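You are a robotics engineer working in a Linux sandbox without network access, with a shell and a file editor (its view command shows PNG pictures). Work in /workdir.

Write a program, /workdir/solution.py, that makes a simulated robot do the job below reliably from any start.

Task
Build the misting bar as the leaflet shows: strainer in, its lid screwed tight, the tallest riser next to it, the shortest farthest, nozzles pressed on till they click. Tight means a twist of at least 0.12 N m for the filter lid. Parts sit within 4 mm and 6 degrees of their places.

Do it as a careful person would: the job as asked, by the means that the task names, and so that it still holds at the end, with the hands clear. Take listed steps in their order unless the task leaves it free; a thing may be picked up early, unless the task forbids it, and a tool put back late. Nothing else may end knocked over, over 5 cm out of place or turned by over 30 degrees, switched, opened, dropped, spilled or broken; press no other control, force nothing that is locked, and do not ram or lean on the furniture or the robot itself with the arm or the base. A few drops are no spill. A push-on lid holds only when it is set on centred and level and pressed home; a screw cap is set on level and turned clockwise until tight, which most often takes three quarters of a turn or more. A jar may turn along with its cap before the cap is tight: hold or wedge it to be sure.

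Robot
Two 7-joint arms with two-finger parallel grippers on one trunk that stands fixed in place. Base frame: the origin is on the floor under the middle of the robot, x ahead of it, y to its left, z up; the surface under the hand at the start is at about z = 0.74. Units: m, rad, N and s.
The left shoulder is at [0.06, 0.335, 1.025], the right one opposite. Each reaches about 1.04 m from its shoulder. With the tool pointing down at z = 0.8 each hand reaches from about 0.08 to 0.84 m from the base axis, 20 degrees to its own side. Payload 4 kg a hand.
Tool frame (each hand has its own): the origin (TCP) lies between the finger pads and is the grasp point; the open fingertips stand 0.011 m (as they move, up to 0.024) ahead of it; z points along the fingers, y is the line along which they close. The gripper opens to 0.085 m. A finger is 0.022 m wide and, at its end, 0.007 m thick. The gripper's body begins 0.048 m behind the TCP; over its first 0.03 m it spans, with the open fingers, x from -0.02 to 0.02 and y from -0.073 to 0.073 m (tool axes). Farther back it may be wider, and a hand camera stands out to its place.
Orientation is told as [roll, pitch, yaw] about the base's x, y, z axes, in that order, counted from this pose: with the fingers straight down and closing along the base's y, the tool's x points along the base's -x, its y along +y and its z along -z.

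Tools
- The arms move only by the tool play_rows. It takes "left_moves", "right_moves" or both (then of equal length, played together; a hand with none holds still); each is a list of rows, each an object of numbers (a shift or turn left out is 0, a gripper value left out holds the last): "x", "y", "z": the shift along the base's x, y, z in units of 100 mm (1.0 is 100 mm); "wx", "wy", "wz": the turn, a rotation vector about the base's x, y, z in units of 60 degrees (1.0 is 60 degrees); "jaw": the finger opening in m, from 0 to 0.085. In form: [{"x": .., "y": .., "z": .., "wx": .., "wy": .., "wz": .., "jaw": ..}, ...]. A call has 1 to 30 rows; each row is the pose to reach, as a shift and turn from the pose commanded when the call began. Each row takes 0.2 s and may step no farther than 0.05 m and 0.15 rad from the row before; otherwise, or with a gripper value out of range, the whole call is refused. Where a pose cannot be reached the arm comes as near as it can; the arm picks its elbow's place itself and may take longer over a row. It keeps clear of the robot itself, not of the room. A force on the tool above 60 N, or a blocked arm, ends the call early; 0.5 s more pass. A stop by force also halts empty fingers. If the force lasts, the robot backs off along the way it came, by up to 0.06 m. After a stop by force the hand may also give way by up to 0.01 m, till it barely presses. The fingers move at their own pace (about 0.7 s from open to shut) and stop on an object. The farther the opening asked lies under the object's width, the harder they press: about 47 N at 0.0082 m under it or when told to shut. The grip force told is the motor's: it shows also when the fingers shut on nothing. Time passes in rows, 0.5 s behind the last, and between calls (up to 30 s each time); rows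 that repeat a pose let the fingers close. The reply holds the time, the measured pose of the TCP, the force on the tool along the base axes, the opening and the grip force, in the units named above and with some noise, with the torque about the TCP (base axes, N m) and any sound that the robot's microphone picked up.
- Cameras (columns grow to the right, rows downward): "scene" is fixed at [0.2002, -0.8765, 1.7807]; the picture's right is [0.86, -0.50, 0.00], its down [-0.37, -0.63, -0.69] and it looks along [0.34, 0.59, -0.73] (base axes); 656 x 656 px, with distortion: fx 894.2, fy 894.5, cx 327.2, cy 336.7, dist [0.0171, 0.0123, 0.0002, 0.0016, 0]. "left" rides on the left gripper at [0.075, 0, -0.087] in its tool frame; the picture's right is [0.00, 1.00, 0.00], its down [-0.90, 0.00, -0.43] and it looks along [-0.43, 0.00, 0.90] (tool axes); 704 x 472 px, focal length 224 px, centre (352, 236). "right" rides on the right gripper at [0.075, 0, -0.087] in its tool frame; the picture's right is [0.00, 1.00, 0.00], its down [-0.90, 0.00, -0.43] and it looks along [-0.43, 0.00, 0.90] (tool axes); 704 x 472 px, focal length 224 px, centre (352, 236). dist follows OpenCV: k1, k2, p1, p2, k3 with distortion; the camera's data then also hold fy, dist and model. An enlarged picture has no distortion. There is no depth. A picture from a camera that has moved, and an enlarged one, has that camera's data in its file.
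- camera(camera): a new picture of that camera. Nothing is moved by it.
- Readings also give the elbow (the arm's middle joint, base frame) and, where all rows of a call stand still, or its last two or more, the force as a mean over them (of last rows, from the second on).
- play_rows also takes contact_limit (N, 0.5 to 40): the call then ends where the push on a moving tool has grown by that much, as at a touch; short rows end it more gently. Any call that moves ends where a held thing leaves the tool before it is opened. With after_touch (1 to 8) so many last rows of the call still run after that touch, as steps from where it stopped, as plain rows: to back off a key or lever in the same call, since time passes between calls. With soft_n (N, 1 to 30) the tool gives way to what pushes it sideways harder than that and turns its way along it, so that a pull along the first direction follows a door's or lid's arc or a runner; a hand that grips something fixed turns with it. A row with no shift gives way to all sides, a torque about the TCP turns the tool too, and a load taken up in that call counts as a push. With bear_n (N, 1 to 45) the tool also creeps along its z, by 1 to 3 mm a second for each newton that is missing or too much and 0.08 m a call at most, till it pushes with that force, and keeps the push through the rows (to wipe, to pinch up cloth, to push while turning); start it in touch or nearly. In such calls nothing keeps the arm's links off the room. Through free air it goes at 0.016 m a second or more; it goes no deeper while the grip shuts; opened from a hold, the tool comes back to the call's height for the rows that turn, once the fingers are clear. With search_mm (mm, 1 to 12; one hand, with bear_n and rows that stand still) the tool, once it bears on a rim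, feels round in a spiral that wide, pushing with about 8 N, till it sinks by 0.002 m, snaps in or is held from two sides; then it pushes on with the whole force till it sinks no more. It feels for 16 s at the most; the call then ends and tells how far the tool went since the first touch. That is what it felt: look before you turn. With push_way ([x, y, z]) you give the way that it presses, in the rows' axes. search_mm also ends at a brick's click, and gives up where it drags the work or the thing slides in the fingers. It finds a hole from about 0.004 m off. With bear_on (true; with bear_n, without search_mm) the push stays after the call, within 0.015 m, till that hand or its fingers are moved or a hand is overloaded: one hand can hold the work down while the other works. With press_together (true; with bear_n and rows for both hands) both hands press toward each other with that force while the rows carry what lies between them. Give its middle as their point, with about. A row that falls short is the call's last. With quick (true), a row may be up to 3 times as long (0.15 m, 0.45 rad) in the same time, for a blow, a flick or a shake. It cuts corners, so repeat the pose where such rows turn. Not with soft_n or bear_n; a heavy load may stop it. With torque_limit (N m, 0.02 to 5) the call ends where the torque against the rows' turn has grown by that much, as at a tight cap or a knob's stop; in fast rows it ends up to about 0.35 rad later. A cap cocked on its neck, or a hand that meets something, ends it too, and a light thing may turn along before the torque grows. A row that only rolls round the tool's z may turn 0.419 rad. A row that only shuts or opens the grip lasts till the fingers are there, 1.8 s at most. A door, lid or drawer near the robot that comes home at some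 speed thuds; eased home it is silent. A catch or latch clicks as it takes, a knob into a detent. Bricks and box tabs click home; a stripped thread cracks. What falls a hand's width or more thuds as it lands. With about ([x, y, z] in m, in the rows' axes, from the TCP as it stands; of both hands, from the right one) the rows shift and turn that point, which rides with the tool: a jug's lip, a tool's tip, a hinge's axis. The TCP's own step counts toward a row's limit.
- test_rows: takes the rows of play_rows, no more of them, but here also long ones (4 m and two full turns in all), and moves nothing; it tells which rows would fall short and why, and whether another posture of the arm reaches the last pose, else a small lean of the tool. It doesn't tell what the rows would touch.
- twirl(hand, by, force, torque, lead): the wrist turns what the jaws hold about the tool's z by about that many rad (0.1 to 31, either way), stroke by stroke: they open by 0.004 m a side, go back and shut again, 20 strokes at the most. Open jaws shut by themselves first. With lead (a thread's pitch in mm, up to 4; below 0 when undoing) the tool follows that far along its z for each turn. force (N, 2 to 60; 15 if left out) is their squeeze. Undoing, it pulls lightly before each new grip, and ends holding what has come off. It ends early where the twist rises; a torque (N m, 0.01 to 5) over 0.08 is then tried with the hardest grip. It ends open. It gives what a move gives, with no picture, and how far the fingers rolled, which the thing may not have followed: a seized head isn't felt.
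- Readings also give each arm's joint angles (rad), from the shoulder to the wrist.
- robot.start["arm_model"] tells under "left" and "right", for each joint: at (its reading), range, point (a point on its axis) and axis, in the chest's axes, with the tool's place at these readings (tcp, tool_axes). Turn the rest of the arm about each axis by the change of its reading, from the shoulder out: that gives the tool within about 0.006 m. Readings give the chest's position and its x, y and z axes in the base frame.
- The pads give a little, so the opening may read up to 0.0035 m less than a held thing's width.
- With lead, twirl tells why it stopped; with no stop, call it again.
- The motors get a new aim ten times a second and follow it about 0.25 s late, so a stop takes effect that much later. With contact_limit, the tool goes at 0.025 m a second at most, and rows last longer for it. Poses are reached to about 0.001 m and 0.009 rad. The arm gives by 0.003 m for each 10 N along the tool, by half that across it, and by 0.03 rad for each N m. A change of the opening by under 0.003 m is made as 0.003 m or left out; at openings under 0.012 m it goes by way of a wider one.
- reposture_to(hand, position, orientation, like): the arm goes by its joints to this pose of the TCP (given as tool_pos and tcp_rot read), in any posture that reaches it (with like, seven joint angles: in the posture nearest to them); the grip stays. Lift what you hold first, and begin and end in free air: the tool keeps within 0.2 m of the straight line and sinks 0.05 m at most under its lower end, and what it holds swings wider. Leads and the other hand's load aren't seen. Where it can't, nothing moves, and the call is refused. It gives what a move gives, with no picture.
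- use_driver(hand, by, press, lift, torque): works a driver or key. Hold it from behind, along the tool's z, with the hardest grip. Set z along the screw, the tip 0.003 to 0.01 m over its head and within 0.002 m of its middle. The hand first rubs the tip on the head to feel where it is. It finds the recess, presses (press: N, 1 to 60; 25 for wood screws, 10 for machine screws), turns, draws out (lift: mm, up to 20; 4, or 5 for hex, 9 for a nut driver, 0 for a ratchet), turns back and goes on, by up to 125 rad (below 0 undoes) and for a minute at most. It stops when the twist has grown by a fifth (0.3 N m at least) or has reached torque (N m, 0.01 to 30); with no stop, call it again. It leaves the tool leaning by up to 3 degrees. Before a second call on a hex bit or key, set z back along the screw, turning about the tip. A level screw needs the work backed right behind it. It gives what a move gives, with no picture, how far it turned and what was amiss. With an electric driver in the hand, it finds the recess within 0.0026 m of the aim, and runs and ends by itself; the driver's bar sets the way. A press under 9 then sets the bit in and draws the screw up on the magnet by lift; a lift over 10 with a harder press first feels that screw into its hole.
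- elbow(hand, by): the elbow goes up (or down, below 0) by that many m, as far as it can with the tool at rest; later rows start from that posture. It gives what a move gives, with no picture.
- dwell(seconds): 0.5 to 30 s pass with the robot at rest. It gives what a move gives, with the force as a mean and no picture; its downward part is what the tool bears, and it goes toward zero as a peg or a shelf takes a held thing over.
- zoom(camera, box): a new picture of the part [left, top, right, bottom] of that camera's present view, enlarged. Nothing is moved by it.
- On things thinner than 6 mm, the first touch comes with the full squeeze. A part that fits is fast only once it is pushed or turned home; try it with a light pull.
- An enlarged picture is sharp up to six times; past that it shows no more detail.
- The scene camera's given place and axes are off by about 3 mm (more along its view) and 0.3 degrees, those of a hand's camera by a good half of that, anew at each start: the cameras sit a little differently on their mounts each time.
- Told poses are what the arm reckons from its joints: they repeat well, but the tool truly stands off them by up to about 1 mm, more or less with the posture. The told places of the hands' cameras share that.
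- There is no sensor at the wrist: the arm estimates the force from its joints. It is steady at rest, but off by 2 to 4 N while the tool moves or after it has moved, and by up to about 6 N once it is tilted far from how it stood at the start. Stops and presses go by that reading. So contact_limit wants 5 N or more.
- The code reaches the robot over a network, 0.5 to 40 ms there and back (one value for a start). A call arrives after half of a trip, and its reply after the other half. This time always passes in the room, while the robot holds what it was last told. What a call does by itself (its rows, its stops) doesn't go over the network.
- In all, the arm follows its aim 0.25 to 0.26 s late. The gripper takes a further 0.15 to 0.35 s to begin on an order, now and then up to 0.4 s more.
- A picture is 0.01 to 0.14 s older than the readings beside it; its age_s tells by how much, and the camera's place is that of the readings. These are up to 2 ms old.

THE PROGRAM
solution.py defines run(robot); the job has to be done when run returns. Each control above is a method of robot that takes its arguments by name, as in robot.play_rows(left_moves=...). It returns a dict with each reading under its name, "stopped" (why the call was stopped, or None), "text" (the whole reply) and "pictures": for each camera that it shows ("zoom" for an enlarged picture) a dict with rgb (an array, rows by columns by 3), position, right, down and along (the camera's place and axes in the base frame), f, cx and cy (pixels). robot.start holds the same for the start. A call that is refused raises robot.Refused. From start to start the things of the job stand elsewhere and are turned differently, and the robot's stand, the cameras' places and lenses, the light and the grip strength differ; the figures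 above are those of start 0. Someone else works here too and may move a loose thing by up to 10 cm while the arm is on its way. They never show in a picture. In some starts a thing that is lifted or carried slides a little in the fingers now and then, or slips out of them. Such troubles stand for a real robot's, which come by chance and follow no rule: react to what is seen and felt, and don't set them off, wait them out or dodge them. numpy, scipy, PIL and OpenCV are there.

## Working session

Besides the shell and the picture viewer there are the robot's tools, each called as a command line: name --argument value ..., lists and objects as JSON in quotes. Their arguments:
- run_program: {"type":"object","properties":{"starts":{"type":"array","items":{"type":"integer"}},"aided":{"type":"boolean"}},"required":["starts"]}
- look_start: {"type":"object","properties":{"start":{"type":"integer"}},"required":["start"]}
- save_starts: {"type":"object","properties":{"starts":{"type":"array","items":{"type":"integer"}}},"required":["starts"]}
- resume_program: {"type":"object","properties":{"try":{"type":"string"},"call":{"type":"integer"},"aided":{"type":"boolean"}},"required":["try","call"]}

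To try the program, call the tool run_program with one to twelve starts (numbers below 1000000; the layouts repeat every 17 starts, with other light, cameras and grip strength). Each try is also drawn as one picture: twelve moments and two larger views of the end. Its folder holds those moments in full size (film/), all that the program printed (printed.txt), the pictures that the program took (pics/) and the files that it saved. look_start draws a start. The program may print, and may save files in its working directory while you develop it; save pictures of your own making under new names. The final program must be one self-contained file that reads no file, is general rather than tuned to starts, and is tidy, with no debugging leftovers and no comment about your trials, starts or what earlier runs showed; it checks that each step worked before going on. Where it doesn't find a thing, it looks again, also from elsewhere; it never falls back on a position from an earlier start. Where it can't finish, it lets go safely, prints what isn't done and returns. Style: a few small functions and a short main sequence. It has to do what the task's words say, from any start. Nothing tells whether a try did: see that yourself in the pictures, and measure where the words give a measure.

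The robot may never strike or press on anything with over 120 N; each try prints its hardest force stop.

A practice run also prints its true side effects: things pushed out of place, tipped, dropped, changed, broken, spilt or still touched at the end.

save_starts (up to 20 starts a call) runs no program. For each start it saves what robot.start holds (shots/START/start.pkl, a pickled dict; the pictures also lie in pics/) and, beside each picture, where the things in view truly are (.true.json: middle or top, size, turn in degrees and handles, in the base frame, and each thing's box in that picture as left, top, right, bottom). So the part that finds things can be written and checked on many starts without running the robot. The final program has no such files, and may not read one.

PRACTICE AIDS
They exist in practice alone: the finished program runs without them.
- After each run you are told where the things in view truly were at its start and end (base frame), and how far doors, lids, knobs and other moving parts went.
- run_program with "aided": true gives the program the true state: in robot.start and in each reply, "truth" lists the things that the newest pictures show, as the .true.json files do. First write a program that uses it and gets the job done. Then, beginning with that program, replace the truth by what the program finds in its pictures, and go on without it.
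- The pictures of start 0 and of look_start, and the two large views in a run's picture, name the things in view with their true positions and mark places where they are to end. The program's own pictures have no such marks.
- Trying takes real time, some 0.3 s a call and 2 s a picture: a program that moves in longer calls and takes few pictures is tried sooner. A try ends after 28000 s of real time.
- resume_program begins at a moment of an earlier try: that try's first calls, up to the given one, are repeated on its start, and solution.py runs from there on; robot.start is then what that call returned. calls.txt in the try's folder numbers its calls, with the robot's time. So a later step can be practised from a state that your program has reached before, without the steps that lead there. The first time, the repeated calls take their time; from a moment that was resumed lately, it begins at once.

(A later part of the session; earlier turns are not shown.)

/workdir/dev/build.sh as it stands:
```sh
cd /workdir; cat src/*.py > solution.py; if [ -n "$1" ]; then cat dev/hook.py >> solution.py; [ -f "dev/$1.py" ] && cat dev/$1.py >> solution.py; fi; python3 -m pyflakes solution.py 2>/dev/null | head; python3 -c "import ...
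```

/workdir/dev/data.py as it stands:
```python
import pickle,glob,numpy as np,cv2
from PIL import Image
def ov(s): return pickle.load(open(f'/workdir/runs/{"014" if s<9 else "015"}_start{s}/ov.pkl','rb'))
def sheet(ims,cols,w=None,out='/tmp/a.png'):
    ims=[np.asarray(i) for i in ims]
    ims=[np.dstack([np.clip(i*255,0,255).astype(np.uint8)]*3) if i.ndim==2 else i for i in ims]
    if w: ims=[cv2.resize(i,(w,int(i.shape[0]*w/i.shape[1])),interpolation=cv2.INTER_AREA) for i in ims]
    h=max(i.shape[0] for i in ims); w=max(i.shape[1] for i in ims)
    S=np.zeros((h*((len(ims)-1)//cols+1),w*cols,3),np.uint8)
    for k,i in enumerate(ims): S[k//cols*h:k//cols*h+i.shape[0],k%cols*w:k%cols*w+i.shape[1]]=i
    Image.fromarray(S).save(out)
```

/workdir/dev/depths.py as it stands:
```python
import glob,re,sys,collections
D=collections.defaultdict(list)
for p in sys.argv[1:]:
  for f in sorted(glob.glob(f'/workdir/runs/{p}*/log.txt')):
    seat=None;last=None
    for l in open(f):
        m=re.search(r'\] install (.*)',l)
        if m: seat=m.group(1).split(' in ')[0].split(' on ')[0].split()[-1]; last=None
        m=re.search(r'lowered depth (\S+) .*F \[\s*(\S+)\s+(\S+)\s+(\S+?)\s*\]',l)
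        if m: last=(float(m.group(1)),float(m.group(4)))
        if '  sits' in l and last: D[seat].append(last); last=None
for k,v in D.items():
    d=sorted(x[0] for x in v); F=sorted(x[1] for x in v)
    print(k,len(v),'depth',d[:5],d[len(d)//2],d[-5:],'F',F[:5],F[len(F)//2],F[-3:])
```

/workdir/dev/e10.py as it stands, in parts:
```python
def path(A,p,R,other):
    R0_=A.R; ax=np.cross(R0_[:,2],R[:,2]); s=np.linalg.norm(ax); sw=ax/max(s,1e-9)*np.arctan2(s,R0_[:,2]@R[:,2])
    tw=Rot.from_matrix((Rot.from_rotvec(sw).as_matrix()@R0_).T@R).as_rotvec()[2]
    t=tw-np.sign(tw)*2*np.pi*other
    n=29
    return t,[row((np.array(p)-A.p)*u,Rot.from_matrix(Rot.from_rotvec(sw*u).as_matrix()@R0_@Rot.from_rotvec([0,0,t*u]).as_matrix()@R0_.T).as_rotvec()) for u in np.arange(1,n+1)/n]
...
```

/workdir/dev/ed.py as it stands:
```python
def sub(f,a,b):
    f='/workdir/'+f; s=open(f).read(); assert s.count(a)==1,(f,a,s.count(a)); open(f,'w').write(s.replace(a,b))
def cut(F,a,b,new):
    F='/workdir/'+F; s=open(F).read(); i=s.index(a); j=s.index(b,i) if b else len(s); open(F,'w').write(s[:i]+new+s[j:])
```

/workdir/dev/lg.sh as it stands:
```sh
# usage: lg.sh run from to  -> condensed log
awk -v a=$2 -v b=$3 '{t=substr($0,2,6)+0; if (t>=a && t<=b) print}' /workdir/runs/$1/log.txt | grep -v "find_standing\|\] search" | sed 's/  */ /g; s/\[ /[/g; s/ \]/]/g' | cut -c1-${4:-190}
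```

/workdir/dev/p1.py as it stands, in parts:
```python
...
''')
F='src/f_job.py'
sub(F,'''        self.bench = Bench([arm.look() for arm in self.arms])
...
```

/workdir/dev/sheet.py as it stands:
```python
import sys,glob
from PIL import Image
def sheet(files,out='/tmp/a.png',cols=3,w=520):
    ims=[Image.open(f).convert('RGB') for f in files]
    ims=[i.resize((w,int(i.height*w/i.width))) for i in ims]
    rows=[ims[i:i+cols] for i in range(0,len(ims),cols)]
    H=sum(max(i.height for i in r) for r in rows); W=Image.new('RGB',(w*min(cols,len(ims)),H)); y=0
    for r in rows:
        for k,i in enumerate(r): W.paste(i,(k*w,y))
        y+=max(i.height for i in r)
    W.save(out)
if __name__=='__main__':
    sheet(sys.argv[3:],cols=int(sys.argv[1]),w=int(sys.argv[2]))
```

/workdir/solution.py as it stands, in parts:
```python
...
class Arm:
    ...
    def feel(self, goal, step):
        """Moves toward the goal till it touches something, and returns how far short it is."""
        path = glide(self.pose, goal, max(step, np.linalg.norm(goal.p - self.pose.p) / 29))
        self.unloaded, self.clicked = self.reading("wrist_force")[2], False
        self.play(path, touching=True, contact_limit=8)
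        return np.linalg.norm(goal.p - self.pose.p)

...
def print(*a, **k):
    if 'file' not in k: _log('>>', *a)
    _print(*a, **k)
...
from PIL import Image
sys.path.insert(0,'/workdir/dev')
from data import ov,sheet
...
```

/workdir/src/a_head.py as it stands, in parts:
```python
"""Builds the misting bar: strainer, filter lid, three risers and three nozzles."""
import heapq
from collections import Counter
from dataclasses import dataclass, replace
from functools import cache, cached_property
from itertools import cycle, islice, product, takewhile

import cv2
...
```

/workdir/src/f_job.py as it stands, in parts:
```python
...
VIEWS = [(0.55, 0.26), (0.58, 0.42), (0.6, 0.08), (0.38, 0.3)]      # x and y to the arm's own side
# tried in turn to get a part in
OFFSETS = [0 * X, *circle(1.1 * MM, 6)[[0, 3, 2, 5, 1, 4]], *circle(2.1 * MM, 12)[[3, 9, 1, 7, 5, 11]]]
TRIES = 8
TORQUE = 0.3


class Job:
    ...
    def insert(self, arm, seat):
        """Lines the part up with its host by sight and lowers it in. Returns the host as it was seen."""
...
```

```bash
cd /workdir; sh dev/lg.sh 045_start98 520 750 175 | grep -v "sits .* riser in its port True\|sits lid"
```

```text
[531.4] act reposture_to None right p [670.7 -279.7 885.1] q 0.31 1.16 0.18 2.25 -0.24 -1.77 -0.22 F [-2.7 0.2 -1.2] gap 18.9 gf 30.7 elb [430. -218. 1191.] 
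[536.0] fit#94 measure_held nozzle 0.28 foot [595.9 47.4 924.5] tilt 5.1 err [43.1 -3. -8.5] tilt 87
[536.0] >> Trying again: the nozzle cannot be made out in the hand
[536.0] set_down right
[545.3] act reposture_to stopped (right hand): the held thing left the tool; the commanded pose is now the measured one right p [682.1 -266.7 991.9] q 0.27 0.41 0.17 1.98 -0.1
[545.3] >> Trying again: the right arm stopped: stopped (right hand): the held thing left the tool; the commanded pose is now the measured one
[546.6] act play_rows None right p [682. -267. 991.7] q 0.27 0.41 0.17 1.98 -0.15 -0.13 0.04 F [-1.2 0.3 -1.5] gap 10.7 gf 0.1 elb [222. -290. 1411.] 
[548.1] inspect
[552.1] sits nozzle on the medium riser False 0.07 [691.2 -51.3 888.7] err [9.3 -65.2 -30.3] tilt 2
[552.1] sits nozzle on the tall riser True 0.77 [679.3 10.6 925.4] err [-2.4 -3.7 6.4] tilt 2
[560.2] sits nozzle on the medium riser False 0.28 [690.7 -44.7 888.1] err [8.8 -58.6 -30.9] tilt 2
[560.2] install nozzle on the medium riser
[567.8] fit#101 look_at nozzle 0.73 foot [777. -372.3 749.9] tilt 90.0 err [2.2 0.4 -0.1] tilt 90
[567.8] fit#102 look_at nozzle 0.67 foot [582.1 -276. 761.9] tilt 90.0 err [1.2 -0. -1.1] tilt 90
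[574.8] fit#103 look_at nozzle 0.70 foot [581.8 -277. 761.9] tilt 90.0 err [0.8 -0.9 -1.1] tilt 90
[578.8] feel short 0.6 lat [-0.2 -0.3] F [-1. -0.4 -0.3] 
[581.8] took right p [589.9 -273.5 813.6] q 0.29 0.78 0.32 1.51 -0.29 0.89 0.50 F [0.9 0.5 -1.] gap 20.8 gf 39.0 elb [347. -250. 1322.] opening 35.9 tool tilt 0 beta 90
[591.7] act reposture_to None right p [670. -277.9 885.1] q 0.32 1.16 0.19 2.25 -0.23 -1.76 -0.23 F [-4.3 1. -0.8] gap 20.8 gf 39.0 elb [428. -215. 1193.] 
[596.3] fit#104 measure_held nozzle 0.83 foot [598.2 50. 937.4] tilt 0.5 err [-1.8 -1.1 1.4] tilt 1
[596.3] presented heading 0 right p [585. 50.7 944.9] q 0.91 1.03 -0.21 1.87 -0.99 -1.59 0.31 F [-3.3 -0.7 -1.7] gap 20.8 gf 38.7 elb [286. -50. 1243.]
[596.3] fit#105 insert medium riser 0.75 foot [681. -52.3 790.3] tilt 0.1 err [-1. -1.2 1.3] tilt 0
[598.3] fit#106 insert medium riser 0.79 foot [680.9 -52.3 790.4] tilt 0.2 err [-1.1 -1.2 1.4] tilt 0
[598.3] fit#107 measure_held nozzle 0.86 foot [682. -52.5 937.1] tilt 0.5 err [-1.9 -1.6 1.1] tilt 1
[604.2] lowered depth -0.0 lat [0.1 -0.3] F [-3. 0.3 5.2] k 1.000
[606.0] fit#108 measure_held nozzle 0.85 foot [680.4 -51.7 936.9] tilt 0.4 err [-1.5 -0.8 1.9] tilt 1
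[613.4] lowered depth 6.4 lat [1.4 0.1] F [-4.9 0.6 7.9] k 1.000
[617.7] act play_rows None right p [669.1 -50.9 897.5] q 0.70 1.13 -0.07 1.91 -0.74 -1.56 0.12 F [-3.4 1. 15.6] gap 20.8 gf 39.0 elb [354. -88. 1203.] : snap
[617.7] pushed [669.1 -50.9 897.5] F [-3.4 1. 15.6] from 1.6 click True 0.1/9 0.8/11 1.1/12 1.7/13 2.1/15 5.6/14
[621.4] sits nozzle on the medium riser True 0.78 [679.1 -51.4 890.] err [-3.2 -0.3 1.] tilt 1
[621.4] install nozzle on the short riser
[633.1] act reposture_to None right p [539.8 -278. 1065.2] q 0.30 0.23 0.23 1.57 -0.03 1.09 -0.08 F [1.3 0.9 -0.9] gap 31.5 gf 0.0 elb [155. -306. 1434.] 
[636.0] fit#110 look_at nozzle 0.72 foot [776.8 -372.5 749.9] tilt 90.0 err [2. 0.2 -0.1] tilt 90
[645.5] fit#111 look_at nozzle 0.65 foot [775.2 -373.8 749.9] tilt 90.0 err [0.3 -0.9 -0.1] tilt 90
[649.6] feel short 1.3 lat [-0.1 1.2] F [-0.7 -1.6 -0.8] 
[652.6] took right p [786.6 -368.1 804.2] q -0.09 1.04 0.04 0.98 -0.22 0.86 0.58 F [-0.7 -1.5 -4.4] gap 20.4 gf 39.2 elb [421. -368. 1238.] opening 35.9 tool tilt 17 beta 107
[652.6] set_down right
[662.9] feel short 2.9 lat [0.1 0.8] F [-0.8 -0.9 4.5] 
[671.8] fit#112 look_at nozzle 0.70 foot [482. -134.5 749.9] tilt 90.0 err [-0.5 0.8 -0.1] tilt 90
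[678.9] fit#113 look_at nozzle 0.74 foot [482.3 -135.5 749.9] tilt 90.0 err [-0.2 -0.1 -0.1] tilt 90
[682.9] feel short 1.0 lat [1. 0.] F [-1.4 0.2 1.3] 
[685.7] took right p [493.3 -137.7 802.4] q 0.70 0.72 0.45 1.75 -0.43 0.77 -0.29 F [1.4 -0.9 -1.1] gap 20.4 gf 38.7 elb [277. -154. 1339.] opening 35.9 tool tilt 0 beta 90
[696.4] act reposture_to None right p [670. -280. 884.8] q 0.31 1.16 0.19 2.25 -0.24 -1.77 -0.23 F [-1.6 -0.9 0.6] gap 20.4 gf 39.1 elb [429. -216. 1191.] 
[699.0] fit#114 measure_held nozzle 0.80 foot [706.2 -244.9 907.3] tilt 0.7 err [-0. -2.9 1.3] tilt 0
[699.0] presented heading 50 right p [695.9 -255.2 916.5] q -0.07 1.14 0.43 1.76 1.04 -1.78 -0.43 F [-2.6 -0.8 -2.5] gap 20.4 gf 38.8 elb [441. -365. 1199.]
[699.0] fit#115 insert short riser 0.79 foot [683.3 -118.2 789.7] tilt 0.1 err [1.2 -2.2 0.7] tilt 0
[700.8] fit#116 insert short riser 0.77 foot [683.5 -117.9 789.6] tilt 0.2 err [1.3 -1.9 0.6] tilt 0
[700.8] fit#117 measure_held nozzle 0.81 foot [682.8 -118. 906.6] tilt 1.1 err [-0.3 -2.8 1.6] tilt 1
[707.5] lowered depth -0.7 lat [1. 0.5] F [-1.4 -0.3 5.5] k 1.000
[709.3] fit#118 measure_held nozzle 0.82 foot [683.1 -118.5 905.8] tilt 0.7 err [-0. -3.3 1.8] tilt 1
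[715.6] lowered depth 4.6 lat [0.2 -0.2] F [-3.4 -0.6 2.8] k 1.009
[724.4] act play_rows None right p [672.8 -129.2 868.9] q 0.11 1.21 0.28 1.87 0.85 -1.73 -0.23 F [-3.6 1.9 23.2] gap 20.4 gf 39.5 elb [453. -293. 1172.] : snap
[724.4] pushed [672.8 -129.2 868.9] F [-3.6 1.9 23.2] from -2.6 click True 0.3/7 0.7/9 0.8/10 2.0/12 2.2/14 2.2/17 2.8/19 2.8/21 3.1/24 3.7/25 4.9/26 7.9/26
[727.9] sits nozzle on the short riser True 0.78 [681.4 -119.6 860.8] err [-0.9 -3.6 1.8] tilt 0
[727.9] inspect
[739.0] act reposture_to None right p [539.9 -280.6 1064.8] q 0.30 0.23 0.23 1.57 -0.04 1.08 -0.07 F [1.8 0.4 -0.7] gap 31.5 gf 0.0 elb [154. -307. 1434.] 
[741.9] sits nozzle on the short riser True 0.71 [679.9 -117.9 866.] err [-2.2 -2. 7.] tilt 0
[741.9] sits nozzle on the medium riser True 0.75 [679.4 -54.5 896.6] err [-2.9 -3.6 7.6] tilt 1
[741.9] sits nozzle on the tall riser True 0.78 [679. 10.6 925.3] err [-1.9 -3.7 6.3] tilt 2
[746.3] >> The misting bar is built.
[746.3] cpu 66.986012269
```

View /workdir/runs/045_start98/film.png

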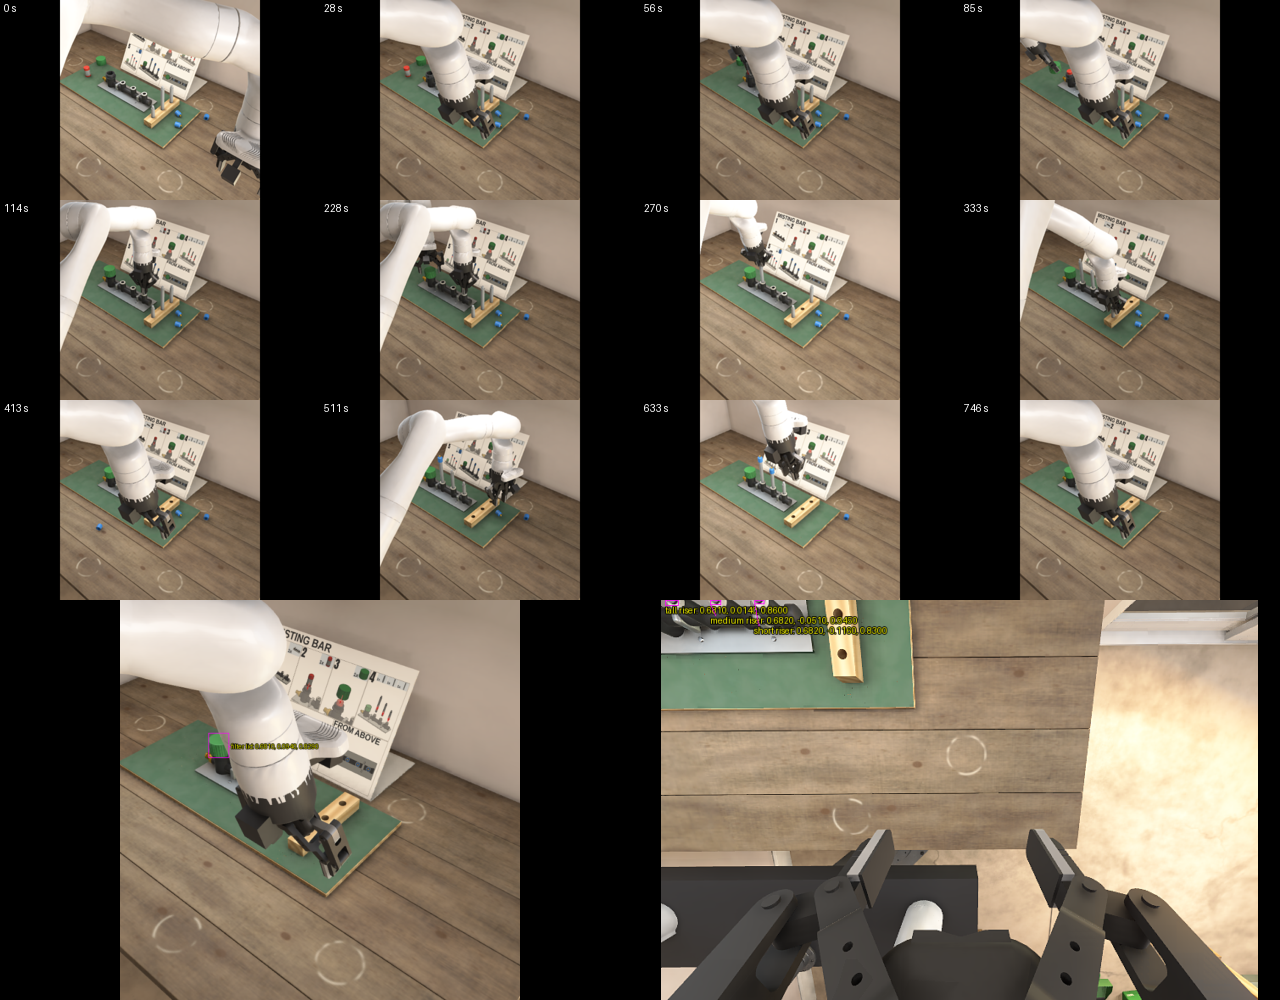

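```bash
cd /workdir; sh dev/lg.sh 045_start98 505 532 200 | tail -6; python3 dev/sheet.py 2 400 runs/045_start98/f093* runs/045_start98/f094*; grep -B3 "fingers missed" runs/045_start86/log.txt runs/045_start95/log.txt | sed 's/  */ /g; s/\[ /[/g' | cut -c14-170; sh dev/lg.sh 045_start95 20 60 150 | grep look_at;  sh dev/lg.sh 045_start86 95 130 150 | grep look_at
```

```text
[511.2] fit#93 look_at nozzle 0.74 foot [721.6 -262.1 761.9] tilt 90.0 err [0.9 1.4 -0.1] tilt 90
[515.2] feel short 1.0 lat [0.1 -0.8] F [-0.1 -2.5 1.2] 
[518.8] took right p [717.8 -271.5 811.8] q 0.28 1.09 0.54 0.89 -0.50 1.27 -1.67 F [-0.8 -0.6 -0.5] gap 20.4 gf 38.6 elb [421. -233. 1217.] opening 35.9 tool tilt 0 beta 90
[531.4] act reposture_to None right p [670.7 -279.7 885.1] q 0.31 1.16 0.18 2.25 -0.24 -1.77 -0.22 F [-2.7 0.2 -1.2] gap 18.9 gf 30.7 elb [430. -218. 1191.] 
t86/log.txt-[98.1] fit#32 look_at nozzle 0.43 foot [172.2 523.7 762.3] tilt 136.3 err [-416. 798.1 -9.9] tilt 90
t86/log.txt-[107.0] fit#33 look_at filter lid 0.65 foot [725.1 302.9 752. ] tilt 0.0 err [-2.9 1.9 -0.2] tilt 0
t86/log.txt-[111.1] feel short 0.9 lat [0.4 0.2] F [0.4 0.8 0.1] 
t86/log.txt:[114.9] >> Trying again: the fingers missed the filter lid

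t95/log.txt-[28.0] fit#16 look_at nozzle 0.35 foot [684.1 -311.4 752. ] tilt 0.0 err [-7.9 -1.4 4. ] tilt 90
t95/log.txt-[36.0] fit#17 look_at strainer 0.75 foot [612.8 236.7 752. ] tilt 0.0 err [-0.2 3.7 0. ] tilt 0
t95/log.txt-[40.4] feel short 1.1 lat [0.2 0.7] F [-0.7 0.2 -0.7] 
t95/log.txt:[44.1] >> Trying again: the fingers missed the strainer
[28.0] fit#12 look_at strainer 0.78 foot [612.4 237. 752.] tilt 0.0 err [-0.6 4. 0.] tilt 0
[28.0] fit#13 look_at filter lid 0.64 foot [732.8 313.5 752.] tilt 0.0 err [-0.2 3.5 -0.2] tilt 0
[28.0] fit#14 look_at nozzle 0.72 foot [774.5 -289.8 761.9] tilt 90.0 err [-1.9 4.4 -0.1] tilt 90
[28.0] fit#15 look_at nozzle 0.36 foot [600. -245.8 768.] tilt 112.3 err [-0.7 5.1 0.7] tilt 90
[28.0] fit#16 look_at nozzle 0.35 foot [684.1 -311.4 752.] tilt 0.0 err [-7.9 -1.4 4.] tilt 90
[36.0] fit#17 look_at strainer 0.75 foot [612.8 236.7 752.] tilt 0.0 err [-0.2 3.7 0.] tilt 0
[48.2] fit#18 look_at strainer 0.83 foot [591.7 169.9 766.3] tilt 90.0 err [-0.9 3.5 -0.7] tilt 90
[48.2] fit#19 look_at strainer 0.53 foot [581.7 125. 766.3] tilt 90.0 err [0.3 9.3 -0.7] tilt 90
[48.2] fit#20 look_at filter lid 0.66 foot [732.6 313.6 752.] tilt 0.0 err [-0.4 3.6 -0.2] tilt 0
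[48.2] fit#21 look_at nozzle 0.42 foot [596.8 -208.9 800.6] tilt 130.6 err [0.4 45.6 29.5] tilt 90
[48.2] fit#22 look_at nozzle 0.68 foot [771.1 -287.2 761.9] tilt 90.0 err [-1.5 5.1 -1.1] tilt 86
[48.2] fit#23 look_at nozzle 0.40 foot [674.8 -309.3 759.1] tilt 45.7 err [-10.9 -3. 6.9] tilt 90
[48.2] fit#24 look_at nozzle 0.71 foot [770.7 -287.1 761.9] tilt 90.0 err [-1.6 5.1 -1.1] tilt 86
[58.5] fit#25 look_at strainer 0.84 foot [595.5 166.3 766.3] tilt 90.0 err [2.8 -0.1 -0.7] tilt 90
[98.1] fit#26 look_at filter lid 0.62 foot [724.5 303.1 752.] tilt 0.0 err [-3.5 2.1 -0.2] tilt 0
[98.1] fit#27 look_at nozzle 0.40 foot [677.3 -314.5 752.] tilt 0.0 err [-8.7 -0.5 4.] tilt 90
[98.1] fit#28 look_at nozzle 0.55 foot [583.7 -253.9 761.8] tilt 90.0 err [-4.7 -2.7 -0.2] tilt 90
[98.1] fit#29 look_at nozzle 0.77 foot [721.3 -287.9 761.8] tilt 90.0 err [-4.3 6.5 -1.2] tilt 86
[98.1] fit#30 look_at nozzle 0.54 foot [583.6 -253.9 761.8] tilt 90.0 err [-4.7 -2.8 -0.2] tilt 90
[98.1] fit#31 look_at nozzle 0.76 foot [721.3 -287.9 761.8] tilt 90.0 err [-4.3 6.6 -1.2] tilt 86
[98.1] fit#32 look_at nozzle 0.43 foot [172.2 523.7 762.3] tilt 136.3 err [-416. 798.1 -9.9] tilt 90
[107.0] fit#33 look_at filter lid 0.65 foot [725.1 302.9 752.] tilt 0.0 err [-2.9 1.9 -0.2] tilt 0
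```

View /tmp/a.png

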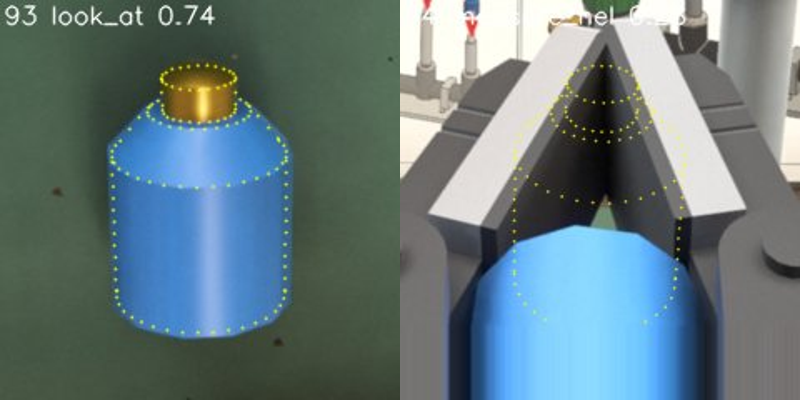

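```bash
cd /workdir && cat runs/04[2-5]*/log.txt | grep -o " : [a-z, ]*$" | sort | uniq -c; cat runs/04[45]*/log.txt | grep -c "Traceback\|HOOK"; python3 dev/depths.py 044 045; sh dev/build.sh; grep -n -i "truth\|open(\|debug\|trial\|start [0-9]\|pickle\|TODO" solution.py; grep -n "#" solution.py | grep -v -- "-----" | sed 's/.*#/#/' | tr '\n' ' ' | fold -w 200; echo; python3 - <<'E'
import ast,re
s=open('/workdir/solution.py').read(); t=ast.parse(s)
names=[n.name for n in ast.walk(t) if isinstance(n,(ast.FunctionDef,ast.ClassDef))]+[x.id for n in t.body if isinstance(n,ast.Assign) for tt in n.targets for x in ast.walk(tt) if isinstance(x,ast.Name)]
print('unused',[n for n in names if len(re.findall(r'\b'+n+r'\b',s))<2])
L=sorted(((n.end_lineno-n.lineno+1,n.name) for n in ast.walk(t) if isinstance(n,ast.FunctionDef)),reverse=True); print(len(L),L[:8])
E
```

```text
     90  : snap
      7  : thud
0
strainer 24 depth [34.1, 35.4, 35.6, 35.9, 35.9] 36.9 [37.2, 37.4, 37.5, 37.7, 37.8] F [3.2, 3.3, 3.5, 3.7, 4.1] 6.4 [8.7, 8.9, 9.1]
lid 24 depth [5.6, 5.8, 6.0, 6.2, 6.2] 6.6 [7.1, 7.4, 7.4, 7.6, 7.7] F [3.6, 3.7, 4.1, 4.2, 4.2] 6.1 [8.1, 8.5, 8.6]
riser 72 depth [18.1, 18.9, 19.9, 19.9, 19.9] 23.0 [25.6, 25.7, 25.9, 26.2, 26.3] F [3.4, 3.4, 3.5, 3.7, 3.8] 6.2 [9.3, 9.5, 9.8]
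nozzle 72 depth [2.8, 3.7, 3.8, 4.0, 4.1] 5.6 [6.7, 6.8, 6.9, 6.9, 7.2] F [1.3, 1.9, 2.0, 2.1, 2.2] 5.2 [8.7, 8.8, 9.8]
1464 solution.py
# how much of its top shows when it stands in a socket # heights at which to take it # the opening asked for to hold it # (colour, from height, to height in mm, weight), the most telling one first # w
hat the part goes into or onto; its foot is at SOCKET_Z # along the manifold, from its middle # the part starts to go in this high over the host's foot # and then goes this far # under at most this pu
sh # felt deeper than this, it is in the opening and not on the rim # the score a fit needs, by how much else speaks for it # how loosely a guess is held, see fit # their bottoms, from the middle of t
he rack's top # where a part of each shape has last left the hand # the seats that have their parts # how far the lid has been screwed down # the tool's axes at roll, pitch and yaw 0 # the camera look
s straight down # the fingers point ahead, the camera is on top # the elbow is high # from the TCP to the wrist, and at most from there to the shoulder # the part in the hand, in the tool frame # the 
commanded pose, while something keeps the tool from reaching it # the held part's distance from the camera as felt, over that as seen # the upward force that is read with nothing touched # the fingert
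ips reach this far past the middle of a grip, twice as far across a thick part # the hand waits this far back from a grip # lifts a part by this much before it moves on # and holds a part this high ov
er its seat # so many of the best options are tested for reach # of a hand that only shifts a part # degrees: cost # a level hand that grips high up hides the seat # x and y to the arm's own side # tr
ied in turn to get a part in # the seats that a part has been brought to # and those where it was made fast # how often the work on a seat has been taken up before 
unused ['__matmul__', '__add__']
156 [(25, 'fit'), (24, 'match'), (23, 'plan_grasp'), (23, 'outline'), (22, 'survey'), (22, 'reposture'), (22, 'measure_held'), (20, 'insert')]
```

```bash
cd /workdir && python3 - <<'E'
import sys; sys.path.insert(0,'/workdir/dev')
from ed import *
sub('src/a_head.py','''"""Builds the misting bar: strainer, filter lid, three risers and three nozzles."""
''','''"""Builds the misting bar: strainer, filter lid, three risers and three nozzles.

Each part is found by fitting its outline to the hand cameras' pictures, taken in a grasp that is clear of its
neighbours, measured again in the hand and lowered into its seat by feel. Every step is checked. After any trouble
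the robot looks over what is built and goes on with the first seat that is not done.
"""
''')
sub('src/f_job.py','''# tried in turn to get a part in
''','''# the sideways shifts that are tried in turn to get a part into its seat
''')
sub('src/f_job.py','''TRIES = 8
TORQUE = 0.3
''','''TRIES = 8           # of one step, before the job is given up
TORQUE = 0.3        # for the lid, safely over the 0.12 N m that count as tight
''')
E
awk 'length>120 {print FILENAME": "FNR}' src/*.py; sh dev/build.sh; cp solution.py keep/solution_046.py; rm -rf keep/src_046; cp -r src keep/src_046; tail -15 solution.py
```

```text
1469 solution.py


def run(robot):
    job = Job(robot)
    try:
        job.attempt(job.look_round)
        job.build()
    except Trouble as trouble:
        print(f"Giving up: {trouble}")
    try:
        job.attempt(job.clear_hands)
    except Trouble:
        print("The hands could not be cleared")
    missing = [seat.name for seat in job.missing()]
    print("Not done: " + ", ".join(missing) if missing else "The misting bar is built.")
```

run_program --starts '[200,201,202,203,204,205,206,207,208,209,210,211]'

```text
start 200: the program ran to its end; ended at 632 s after 451 calls; force stops 0; side effects: none; picture: runs/046_start200/film.png
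truly, at the start (base frame, m): strainer middle [0.664, 0.252, 0.778], turned -169.0 degrees; tall riser middle [0.68, -0.217, 0.827], turned -90.0 degrees; medium riser middle [0.74, -0.217, 0.812], turned -90.0 degrees; short riser middle [0.62, -0.217, 0.797], turned -90.0 degrees; filter lid middle [0.783, 0.287, 0.769], turned -124.0 degrees; mist nozzle middle [0.663, -0.314, 0.762], turned -73.0 degrees; mist nozzle middle [0.714, -0.277, 0.762], turned -105.0 degrees; mist nozzle middle [0.788, -0.368, 0.75], turned -70.0 degrees; mist manifold middle [0.68, 0.0, 0.789], turned -90.0 degrees; green potting board middle [0.67, -0.002, 0.76], turned -90.0 degrees
truly, at the end (base frame, m): strainer middle [0.68, 0.094, 0.815], turned 178.0 degrees; tall riser middle [0.68, 0.014, 0.86], turned -70.0 degrees; medium riser middle [0.681, -0.051, 0.845], turned -82.0 degrees; short riser middle [0.681, -0.117, 0.83], turned -82.0 degrees; filter lid middle [0.68, 0.093, 0.829], turned -136.0 degrees; mist nozzle middle [0.68, 0.014, 0.934], turned 178.0 degrees; mist nozzle middle [0.681, -0.051, 0.903], turned 168.0 degrees; mist nozzle middle [0.681, -0.117, 0.873], turned -22.0 degrees
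The misting bar is built.

start 201: the program ran to its end; ended at 994 s after 723 calls; force stops 0; side effects: none; picture: runs/046_start201/film.png
truly, at the start (base frame, m): strainer middle [0.454, 0.253, 0.754], turned -97.0 degrees; tall riser middle [0.63, -0.167, 0.827], turned -90.0 degrees; medium riser middle [0.69, -0.167, 0.812], turned -90.0 degrees; short riser middle [0.57, -0.167, 0.797], turned -90.0 degrees; filter lid middle [0.687, 0.302, 0.769], turned -23.0 degrees; mist nozzle middle [0.567, -0.207, 0.762], turned -23.0 degrees; mist nozzle middle [0.71, -0.299, 0.751], turned 100.0 degrees; mist nozzle middle [0.79, -0.217, 0.751], turned -153.0 degrees; mist manifold middle [0.63, 0.05, 0.789], turned -90.0 degrees; green potting board middle [0.62, 0.048, 0.76], turned -90.0 degrees
truly, at the end (base frame, m): tall riser middle [0.631, 0.063, 0.86], turned -75.0 degrees; medium riser middle [0.631, -0.002, 0.845], turned -77.0 degrees; short riser middle [0.632, -0.067, 0.83], turned -64.0 degrees; filter lid middle [0.631, 0.144, 0.829], turned -42.0 degrees; mist nozzle middle [0.631, 0.063, 0.933], turned 37.0 degrees; mist nozzle middle [0.631, -0.002, 0.903], turned 36.0 degrees; mist nozzle middle [0.79, -0.217, 0.751], turned -153.0 degrees
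Trying again: the fingers missed the nozzle
Trying again: no nozzle is in sight
Trying again: no nozzle is in sight
Trying again: no nozzle is in sight
Trying again: no nozzle is in sight
Trying again: no nozzle is in sight
Trying again: no nozzle is in sight
Trying again: no nozzle is in sight
Trying again: no nozzle is in sight
Giving up: 8 tries have failed
Not done: nozzle on the short riser

start 202: the program ran to its end; ended at 779 s after 512 calls; force stops 0; side effects: none; picture: runs/046_start202/film.png
truly, at the start (base frame, m): strainer middle [0.587, 0.225, 0.778], turned -173.0 degrees; tall riser middle [0.63, -0.267, 0.827], turned -90.0 degrees; medium riser middle [0.69, -0.267, 0.812], turned -90.0 degrees; short riser middle [0.57, -0.267, 0.797], turned -90.0 degrees; filter lid middle [0.678, 0.25, 0.769], turned 28.0 degrees; mist nozzle middle [0.56, -0.373, 0.762], turned -174.0 degrees; mist nozzle middle [0.665, -0.417, 0.75], turned -74.0 degrees; mist nozzle middle [0.771, -0.311, 0.75], turned 3.0 degrees; mist manifold middle [0.63, -0.05, 0.789], turned -90.0 degrees; green potting board middle [0.62, -0.052, 0.76], turned -90.0 degrees
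truly, at the end (base frame, m): tall riser middle [0.631, -0.036, 0.86], turned -68.0 degrees; medium riser middle [0.631, -0.102, 0.845], turned -71.0 degrees; short riser middle [0.631, -0.166, 0.83], turned -67.0 degrees; filter lid middle [0.631, 0.044, 0.829], turned -6.0 degrees; mist nozzle middle [0.631, -0.102, 0.903], turned 117.0 degrees; mist nozzle middle [0.631, -0.036, 0.933], turned -87.0 degrees; mist nozzle middle [0.631, -0.166, 0.873], turned 26.0 degrees
Trying again: the right arm stopped: stopped in row 10 (right hand): the held thing left the tool; the commanded pose is now the measured one
Trying again: the nozzle cannot be made out in the hand
The misting bar is built.

start 203: the program ran to its end; ended at 774 s after 515 calls; force stops 0; side effects: none; picture: runs/046_start203/film.png
truly, at the start (base frame, m): strainer middle [0.552, 0.201, 0.778], turned -139.0 degrees; tall riser middle [0.68, -0.217, 0.827], turned -90.0 degrees; medium riser middle [0.74, -0.217, 0.812], turned -90.0 degrees; short riser middle [0.62, -0.217, 0.797], turned -90.0 degrees; filter lid middle [0.71, 0.273, 0.769], turned -62.0 degrees; mist nozzle middle [0.638, -0.261, 0.762], turned -53.0 degrees; mist nozzle middle [0.682, -0.272, 0.762], turned 146.0 degrees; mist nozzle middle [0.798, -0.275, 0.762], turned 3.0 degrees; mist manifold middle [0.68, -0.001, 0.789], turned -90.0 degrees; green potting board middle [0.67, -0.002, 0.76], turned -90.0 degrees
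truly, at the end (base frame, m): tall riser middle [0.681, 0.014, 0.86], turned -45.0 degrees; medium riser middle [0.681, -0.051, 0.845], turned -78.0 degrees; short riser middle [0.681, -0.116, 0.83], turned -79.0 degrees; filter lid middle [0.681, 0.094, 0.829], turned -73.0 degrees; mist nozzle middle [0.681, -0.116, 0.873], turned -140.0 degrees; mist nozzle middle [0.681, 0.014, 0.933], turned -147.0 degrees; mist nozzle middle [0.681, -0.051, 0.903], turned -116.0 degrees
Trying again: the right arm stopped: stopped in row 12 (right hand): the held thing left the tool; the commanded pose is now the measured one
The misting bar is built.

start 204: the program ran to its end; ended at 674 s after 465 calls; force stops 0; side effects: none; picture: runs/046_start204/film.png
truly, at the start (base frame, m): strainer middle [0.568, 0.234, 0.778], turned -95.0 degrees; tall riser middle [0.63, -0.267, 0.827], turned -90.0 degrees; medium riser middle [0.69, -0.267, 0.812], turned -90.0 degrees; short riser middle [0.57, -0.267, 0.797], turned -90.0 degrees; filter lid middle [0.748, 0.211, 0.769], turned -97.0 degrees; mist nozzle middle [0.559, -0.342, 0.762], turned 116.0 degrees; mist nozzle middle [0.645, -0.319, 0.762], turned -79.0 degrees; mist nozzle middle [0.685, -0.408, 0.75], turned -82.0 degrees; mist manifold middle [0.63, -0.05, 0.789], turned -90.0 degrees; green potting board middle [0.62, -0.052, 0.76], turned -90.0 degrees; misting bar leaflet middle [0.874, -0.048, 0.873], turned -92.0 degrees
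truly, at the end (base frame, m): tall riser middle [0.631, -0.035, 0.86], turned -67.0 degrees; medium riser middle [0.63, -0.1, 0.845], turned -58.0 degrees; short riser middle [0.631, -0.166, 0.83], turned -70.0 degrees; filter lid middle [0.63, 0.045, 0.829], turned -118.0 degrees; mist nozzle middle [0.63, -0.1, 0.903], turned -55.0 degrees; mist nozzle middle [0.631, -0.035, 0.933], turned -124.0 degrees; mist nozzle middle [0.631, -0.166, 0.873], turned -14.0 degrees
Trying again: the right arm stopped: stopped (right hand): the held thing left the tool; the commanded pose is now the measured one
The misting bar is built.

start 205: the program ran to its end; ended at 503 s after 591 calls; force stops 0; side effects: none; picture: runs/046_start205/film.png
truly, at the start (base frame, m): strainer middle [0.503, 0.223, 0.755], turned -95.0 degrees; tall riser middle [0.68, -0.217, 0.827], turned -90.0 degrees; medium riser middle [0.74, -0.217, 0.812], turned -90.0 degrees; short riser middle [0.62, -0.217, 0.797], turned -90.0 degrees; filter lid middle [0.728, 0.301, 0.769], turned 51.0 degrees; mist nozzle middle [0.584, -0.264, 0.762], turned 47.0 degrees; mist nozzle middle [0.685, -0.312, 0.762], turned 16.0 degrees; mist nozzle middle [0.728, -0.279, 0.762], turned 49.0 degrees; mist manifold middle [0.68, -0.001, 0.789], turned -90.0 degrees; green potting board middle [0.67, -0.002, 0.76], turned -90.0 degrees
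truly, at the end (base frame, m): tall riser middle [0.68, -0.217, 0.827], turned -90.0 degrees; medium riser middle [0.74, -0.217, 0.812], turned -90.0 degrees; short riser middle [0.62, -0.217, 0.797], turned -90.0 degrees; filter lid middle [0.728, 0.301, 0.769], turned 51.0 degrees; mist nozzle middle [0.584, -0.264, 0.762], turned 32.0 degrees; mist nozzle middle [0.685, -0.312, 0.762], turned 13.0 degrees; mist nozzle middle [0.728, -0.279, 0.762], turned 40.0 degrees
Trying again: the left arm stopped: stopped in row 17 (left hand): the held thing left the tool; the commanded pose is now the measured one
Trying again: no strainer is in sight
Trying again: no strainer is in sight
Trying again: no strainer is in sight
Trying again: no strainer is in sight
Trying again: no strainer is in sight
Trying again: no strainer is in sight
Trying again: no strainer is in sight
Giving up: 8 tries have failed
Not done: strainer in the bowl, lid on the bowl, tall riser in its port, medium riser in its port, short riser in its port, nozzle on the tall riser, nozzle on the medium riser, nozzle on the short riser

start 206: the program ran to its end; ended at 715 s after 503 calls; force stops 0; side effects: none; picture: runs/046_start206/film.png
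truly, at the start (base frame, m): strainer middle [0.579, 0.22, 0.778], turned -58.0 degrees; tall riser middle [0.68, -0.117, 0.827], turned -90.0 degrees; medium riser middle [0.74, -0.117, 0.812], turned -90.0 degrees; short riser middle [0.62, -0.117, 0.797], turned -90.0 degrees; filter lid middle [0.73, 0.333, 0.769], turned -90.0 degrees; mist nozzle middle [0.658, -0.154, 0.762], turned -103.0 degrees; mist nozzle middle [0.712, -0.157, 0.762], turned -5.0 degrees; mist nozzle middle [0.766, -0.165, 0.762], turned 120.0 degrees; mist manifold middle [0.68, 0.1, 0.789], turned -90.0 degrees; green potting board middle [0.67, 0.098, 0.76], turned -90.0 degrees
truly, at the end (base frame, m): tall riser middle [0.68, 0.114, 0.86], turned -70.0 degrees; medium riser middle [0.68, 0.048, 0.845], turned -79.0 degrees; short riser middle [0.68, -0.017, 0.83], turned -80.0 degrees; filter lid middle [0.68, 0.194, 0.829], turned -100.0 degrees; mist nozzle middle [0.681, 0.114, 0.933], turned -128.0 degrees; mist nozzle middle [0.68, 0.048, 0.903], turned -141.0 degrees; mist nozzle middle [0.68, -0.017, 0.873], turned -99.0 degrees
The misting bar is built.

start 207: the program ran to its end; ended at 606 s after 419 calls; force stops 0; side effects: none; picture: runs/046_start207/film.png
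truly, at the start (base frame, m): strainer middle [0.629, 0.275, 0.778], turned 41.0 degrees; tall riser middle [0.68, -0.217, 0.827], turned -90.0 degrees; medium riser middle [0.74, -0.217, 0.812], turned -90.0 degrees; short riser middle [0.62, -0.217, 0.797], turned -90.0 degrees; filter lid middle [0.703, 0.28, 0.769], turned 150.0 degrees; mist nozzle middle [0.596, -0.369, 0.751], turned -116.0 degrees; mist nozzle middle [0.686, -0.312, 0.762], turned -35.0 degrees; mist nozzle middle [0.785, -0.295, 0.763], turned 121.0 degrees; mist manifold middle [0.68, 0.0, 0.789], turned -90.0 degrees; green potting board middle [0.67, -0.002, 0.76], turned -90.0 degrees
truly, at the end (base frame, m): strainer middle [0.681, 0.093, 0.815], turned 28.0 degrees; tall riser middle [0.681, 0.013, 0.86], turned -69.0 degrees; medium riser middle [0.681, -0.051, 0.845], turned -83.0 degrees; short riser middle [0.681, -0.116, 0.83], turned -83.0 degrees; filter lid middle [0.681, 0.094, 0.829], turned 136.0 degrees; mist nozzle middle [0.681, -0.051, 0.903], turned 81.0 degrees; mist nozzle middle [0.681, 0.013, 0.933], turned 178.0 degrees; mist nozzle middle [0.681, -0.116, 0.873], turned -114.0 degrees
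The misting bar is built.

start 208: the program ran to its end; ended at 617 s after 424 calls; force stops 0; side effects: none; picture: runs/046_start208/film.png
truly, at the start (base frame, m): strainer middle [0.588, 0.21, 0.778], turned -116.0 degrees; tall riser middle [0.68, -0.217, 0.827], turned -90.0 degrees; medium riser middle [0.74, -0.217, 0.812], turned -90.0 degrees; short riser middle [0.62, -0.217, 0.797], turned -90.0 degrees; filter lid middle [0.759, 0.294, 0.769], turned -165.0 degrees; mist nozzle middle [0.586, -0.258, 0.762], turned -110.0 degrees; mist nozzle middle [0.699, -0.262, 0.762], turned -70.0 degrees; mist nozzle middle [0.776, -0.252, 0.762], turned 130.0 degrees; mist manifold middle [0.68, 0.0, 0.789], turned -90.0 degrees; green potting board middle [0.67, -0.002, 0.76], turned -90.0 degrees
truly, at the end (base frame, m): strainer middle [0.682, 0.094, 0.815], turned -120.0 degrees; tall riser middle [0.681, 0.014, 0.86], turned -72.0 degrees; medium riser middle [0.682, -0.051, 0.845], turned -81.0 degrees; short riser middle [0.682, -0.116, 0.83], turned -84.0 degrees; filter lid middle [0.681, 0.094, 0.829], turned 165.0 degrees; mist nozzle middle [0.682, -0.051, 0.903], turned -137.0 degrees; mist nozzle middle [0.681, 0.014, 0.933], turned -177.0 degrees; mist nozzle middle [0.682, -0.116, 0.873], turned -116.0 degrees
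The misting bar is built.

start 209: the program ran to its end; ended at 587 s after 434 calls; force stops 0; side effects: none; picture: runs/046_start209/film.png
truly, at the start (base frame, m): strainer middle [0.564, 0.309, 0.778], turned -112.0 degrees; tall riser middle [0.63, -0.117, 0.827], turned -90.0 degrees; medium riser middle [0.69, -0.117, 0.812], turned -90.0 degrees; short riser middle [0.57, -0.117, 0.797], turned -90.0 degrees; filter lid middle [0.706, 0.332, 0.769], turned 46.0 degrees; mist nozzle middle [0.558, -0.216, 0.762], turned 141.0 degrees; mist nozzle middle [0.651, -0.17, 0.762], turned 29.0 degrees; mist nozzle middle [0.7, -0.192, 0.766], turned -90.0 degrees; mist manifold middle [0.63, 0.1, 0.789], turned -90.0 degrees; green potting board middle [0.62, 0.098, 0.76], turned -90.0 degrees
truly, at the end (base frame, m): tall riser middle [0.631, 0.114, 0.86], turned -73.0 degrees; medium riser middle [0.631, 0.049, 0.845], turned -77.0 degrees; short riser middle [0.631, -0.016, 0.83], turned -83.0 degrees; filter lid middle [0.63, 0.194, 0.829], turned 38.0 degrees; mist nozzle middle [0.631, -0.016, 0.873], turned -109.0 degrees; mist nozzle middle [0.631, 0.114, 0.933], turned -146.0 degrees; mist nozzle middle [0.631, 0.049, 0.903], turned -72.0 degrees
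Trying again: the fingers missed the strainer
The misting bar is built.

start 210: the program ran to its end; ended at 636 s after 446 calls; force stops 0; side effects: none; picture: runs/046_start210/film.png
truly, at the start (base frame, m): strainer middle [0.581, 0.232, 0.778], turned -122.0 degrees; tall riser middle [0.68, -0.217, 0.827], turned -90.0 degrees; medium riser middle [0.74, -0.217, 0.812], turned -90.0 degrees; short riser middle [0.62, -0.217, 0.797], turned -90.0 degrees; filter lid middle [0.755, 0.289, 0.769], turned 32.0 degrees; mist nozzle middle [0.6, -0.279, 0.762], turned -75.0 degrees; mist nozzle middle [0.673, -0.306, 0.762], turned 127.0 degrees; mist nozzle middle [0.782, -0.373, 0.75], turned -122.0 degrees; mist manifold middle [0.68, 0.0, 0.789], turned -90.0 degrees
truly, at the end (base frame, m): tall riser middle [0.681, 0.013, 0.86], turned -70.0 degrees; medium riser middle [0.681, -0.051, 0.845], turned -81.0 degrees; short riser middle [0.681, -0.117, 0.83], turned -81.0 degrees; filter lid middle [0.681, 0.093, 0.829], turned 21.0 degrees; mist nozzle middle [0.681, 0.013, 0.933], turned -175.0 degrees; mist nozzle middle [0.681, -0.052, 0.903], turned -114.0 degrees; mist nozzle middle [0.681, -0.117, 0.873], turned 85.0 degrees
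Trying again: the medium riser is not to be seen in its seat
Trying again: the right arm stopped: stopped (right hand): the held thing left the tool; the commanded pose is now the measured one
The misting bar is built.

start 211: the program ran to its end; ended at 661 s after 467 calls; force stops 0; side effects: none; picture: runs/046_start211/film.png
truly, at the start (base frame, m): strainer middle [0.516, 0.221, 0.778], turned 121.0 degrees; tall riser middle [0.63, -0.167, 0.827], turned -90.0 degrees; medium riser middle [0.69, -0.167, 0.812], turned -90.0 degrees; short riser middle [0.57, -0.167, 0.797], turned -90.0 degrees; filter lid middle [0.707, 0.287, 0.769], turned -26.0 degrees; mist nozzle middle [0.595, -0.209, 0.762], turned -163.0 degrees; mist nozzle middle [0.655, -0.259, 0.762], turned -35.0 degrees; mist nozzle middle [0.791, -0.272, 0.75], turned -46.0 degrees; green potting board middle [0.62, 0.048, 0.76], turned -90.0 degrees; mist manifold middle [0.63, 0.049, 0.789], turned -90.0 degrees
truly, at the end (base frame, m): strainer middle [0.631, 0.144, 0.815], turned 50.0 degrees; tall riser middle [0.63, 0.063, 0.86], turned -65.0 degrees; medium riser middle [0.631, -0.002, 0.845], turned -75.0 degrees; short riser middle [0.631, -0.066, 0.83], turned -77.0 degrees; filter lid middle [0.631, 0.144, 0.829], turned -42.0 degrees; mist nozzle middle [0.631, -0.002, 0.903], turned -131.0 degrees; mist nozzle middle [0.63, 0.063, 0.933], turned -130.0 degrees; mist nozzle middle [0.631, -0.067, 0.873], turned 90.0 degrees
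Trying again: the fingers missed the strainer
The misting bar is built.
```

```bash
cd /workdir; ls runs/046_start201/pics/*.png | grep -v zoom | tail -60 | sed 's/.*\///' | tr '\n' ' '; echo; ls runs/046_start205/pics/*.png | grep -v zoom | head -24 | sed 's/.*\///' | tr '\n' ' '; echo; sed -n 20,60p runs/046_start205/calls.txt | grep -v "zoom\|test_rows" | tr '\n' ';'
```

```text
523_right.png 528_left.png 531_left.png 534_left.png 537_left.png 542_right.png 549_right.png 552_right.png 556_right.png 559_right.png 564_left.png 567_left.png 570_left.png 573_left.png 578_right.png 585_right.png 589_right.png 592_right.png 596_right.png 601_left.png 604_left.png 607_left.png 610_left.png 616_right.png 623_right.png 626_right.png 629_right.png 632_right.png 638_left.png 641_left.png 644_left.png 647_left.png 653_right.png 660_right.png 663_right.png 666_right.png 669_right.png 675_left.png 678_left.png 681_left.png 684_left.png 689_right.png 697_right.png 700_right.png 703_right.png 706_right.png 712_left.png 715_left.png 718_left.png 721_left.png 727_right.png 734_right.png 738_right.png 741_right.png 744_right.png 750_left.png 753_left.png 756_left.png 759_left.png 765_right.png 
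000_left.png 000_right.png 000_scene.png 001_left.png 002_right.png 007_left.png 008_right.png 009_right.png 024_left.png 055_right.png 063_left.png 066_left.png 076_left.png 080_left.png 090_left.png 098_right.png 109_right.png 120_right.png 132_right.png 139_right.png 146_left.png 151_left.png 155_left.png 165_left.png 
20 27.3 s camera;30 36.3 s play_rows;31 38.4 s play_rows;32 39.7 s play_rows;35 40.9 s play_rows;36 43.8 s play_rows;37 45.6 s play_rows;38 47.3 s play_rows;40 51.2 s play_rows;41 52.1 s play_rows;42 53.9 s play_rows;44 57.0 s play_rows;46 60.4 s play_rows;47 60.4 s camera;50 64.4 s play_rows;52 67.8 s play_rows;53 69.3 s play_rows;54 69.3 s camera;56 70.0 s camera;
```

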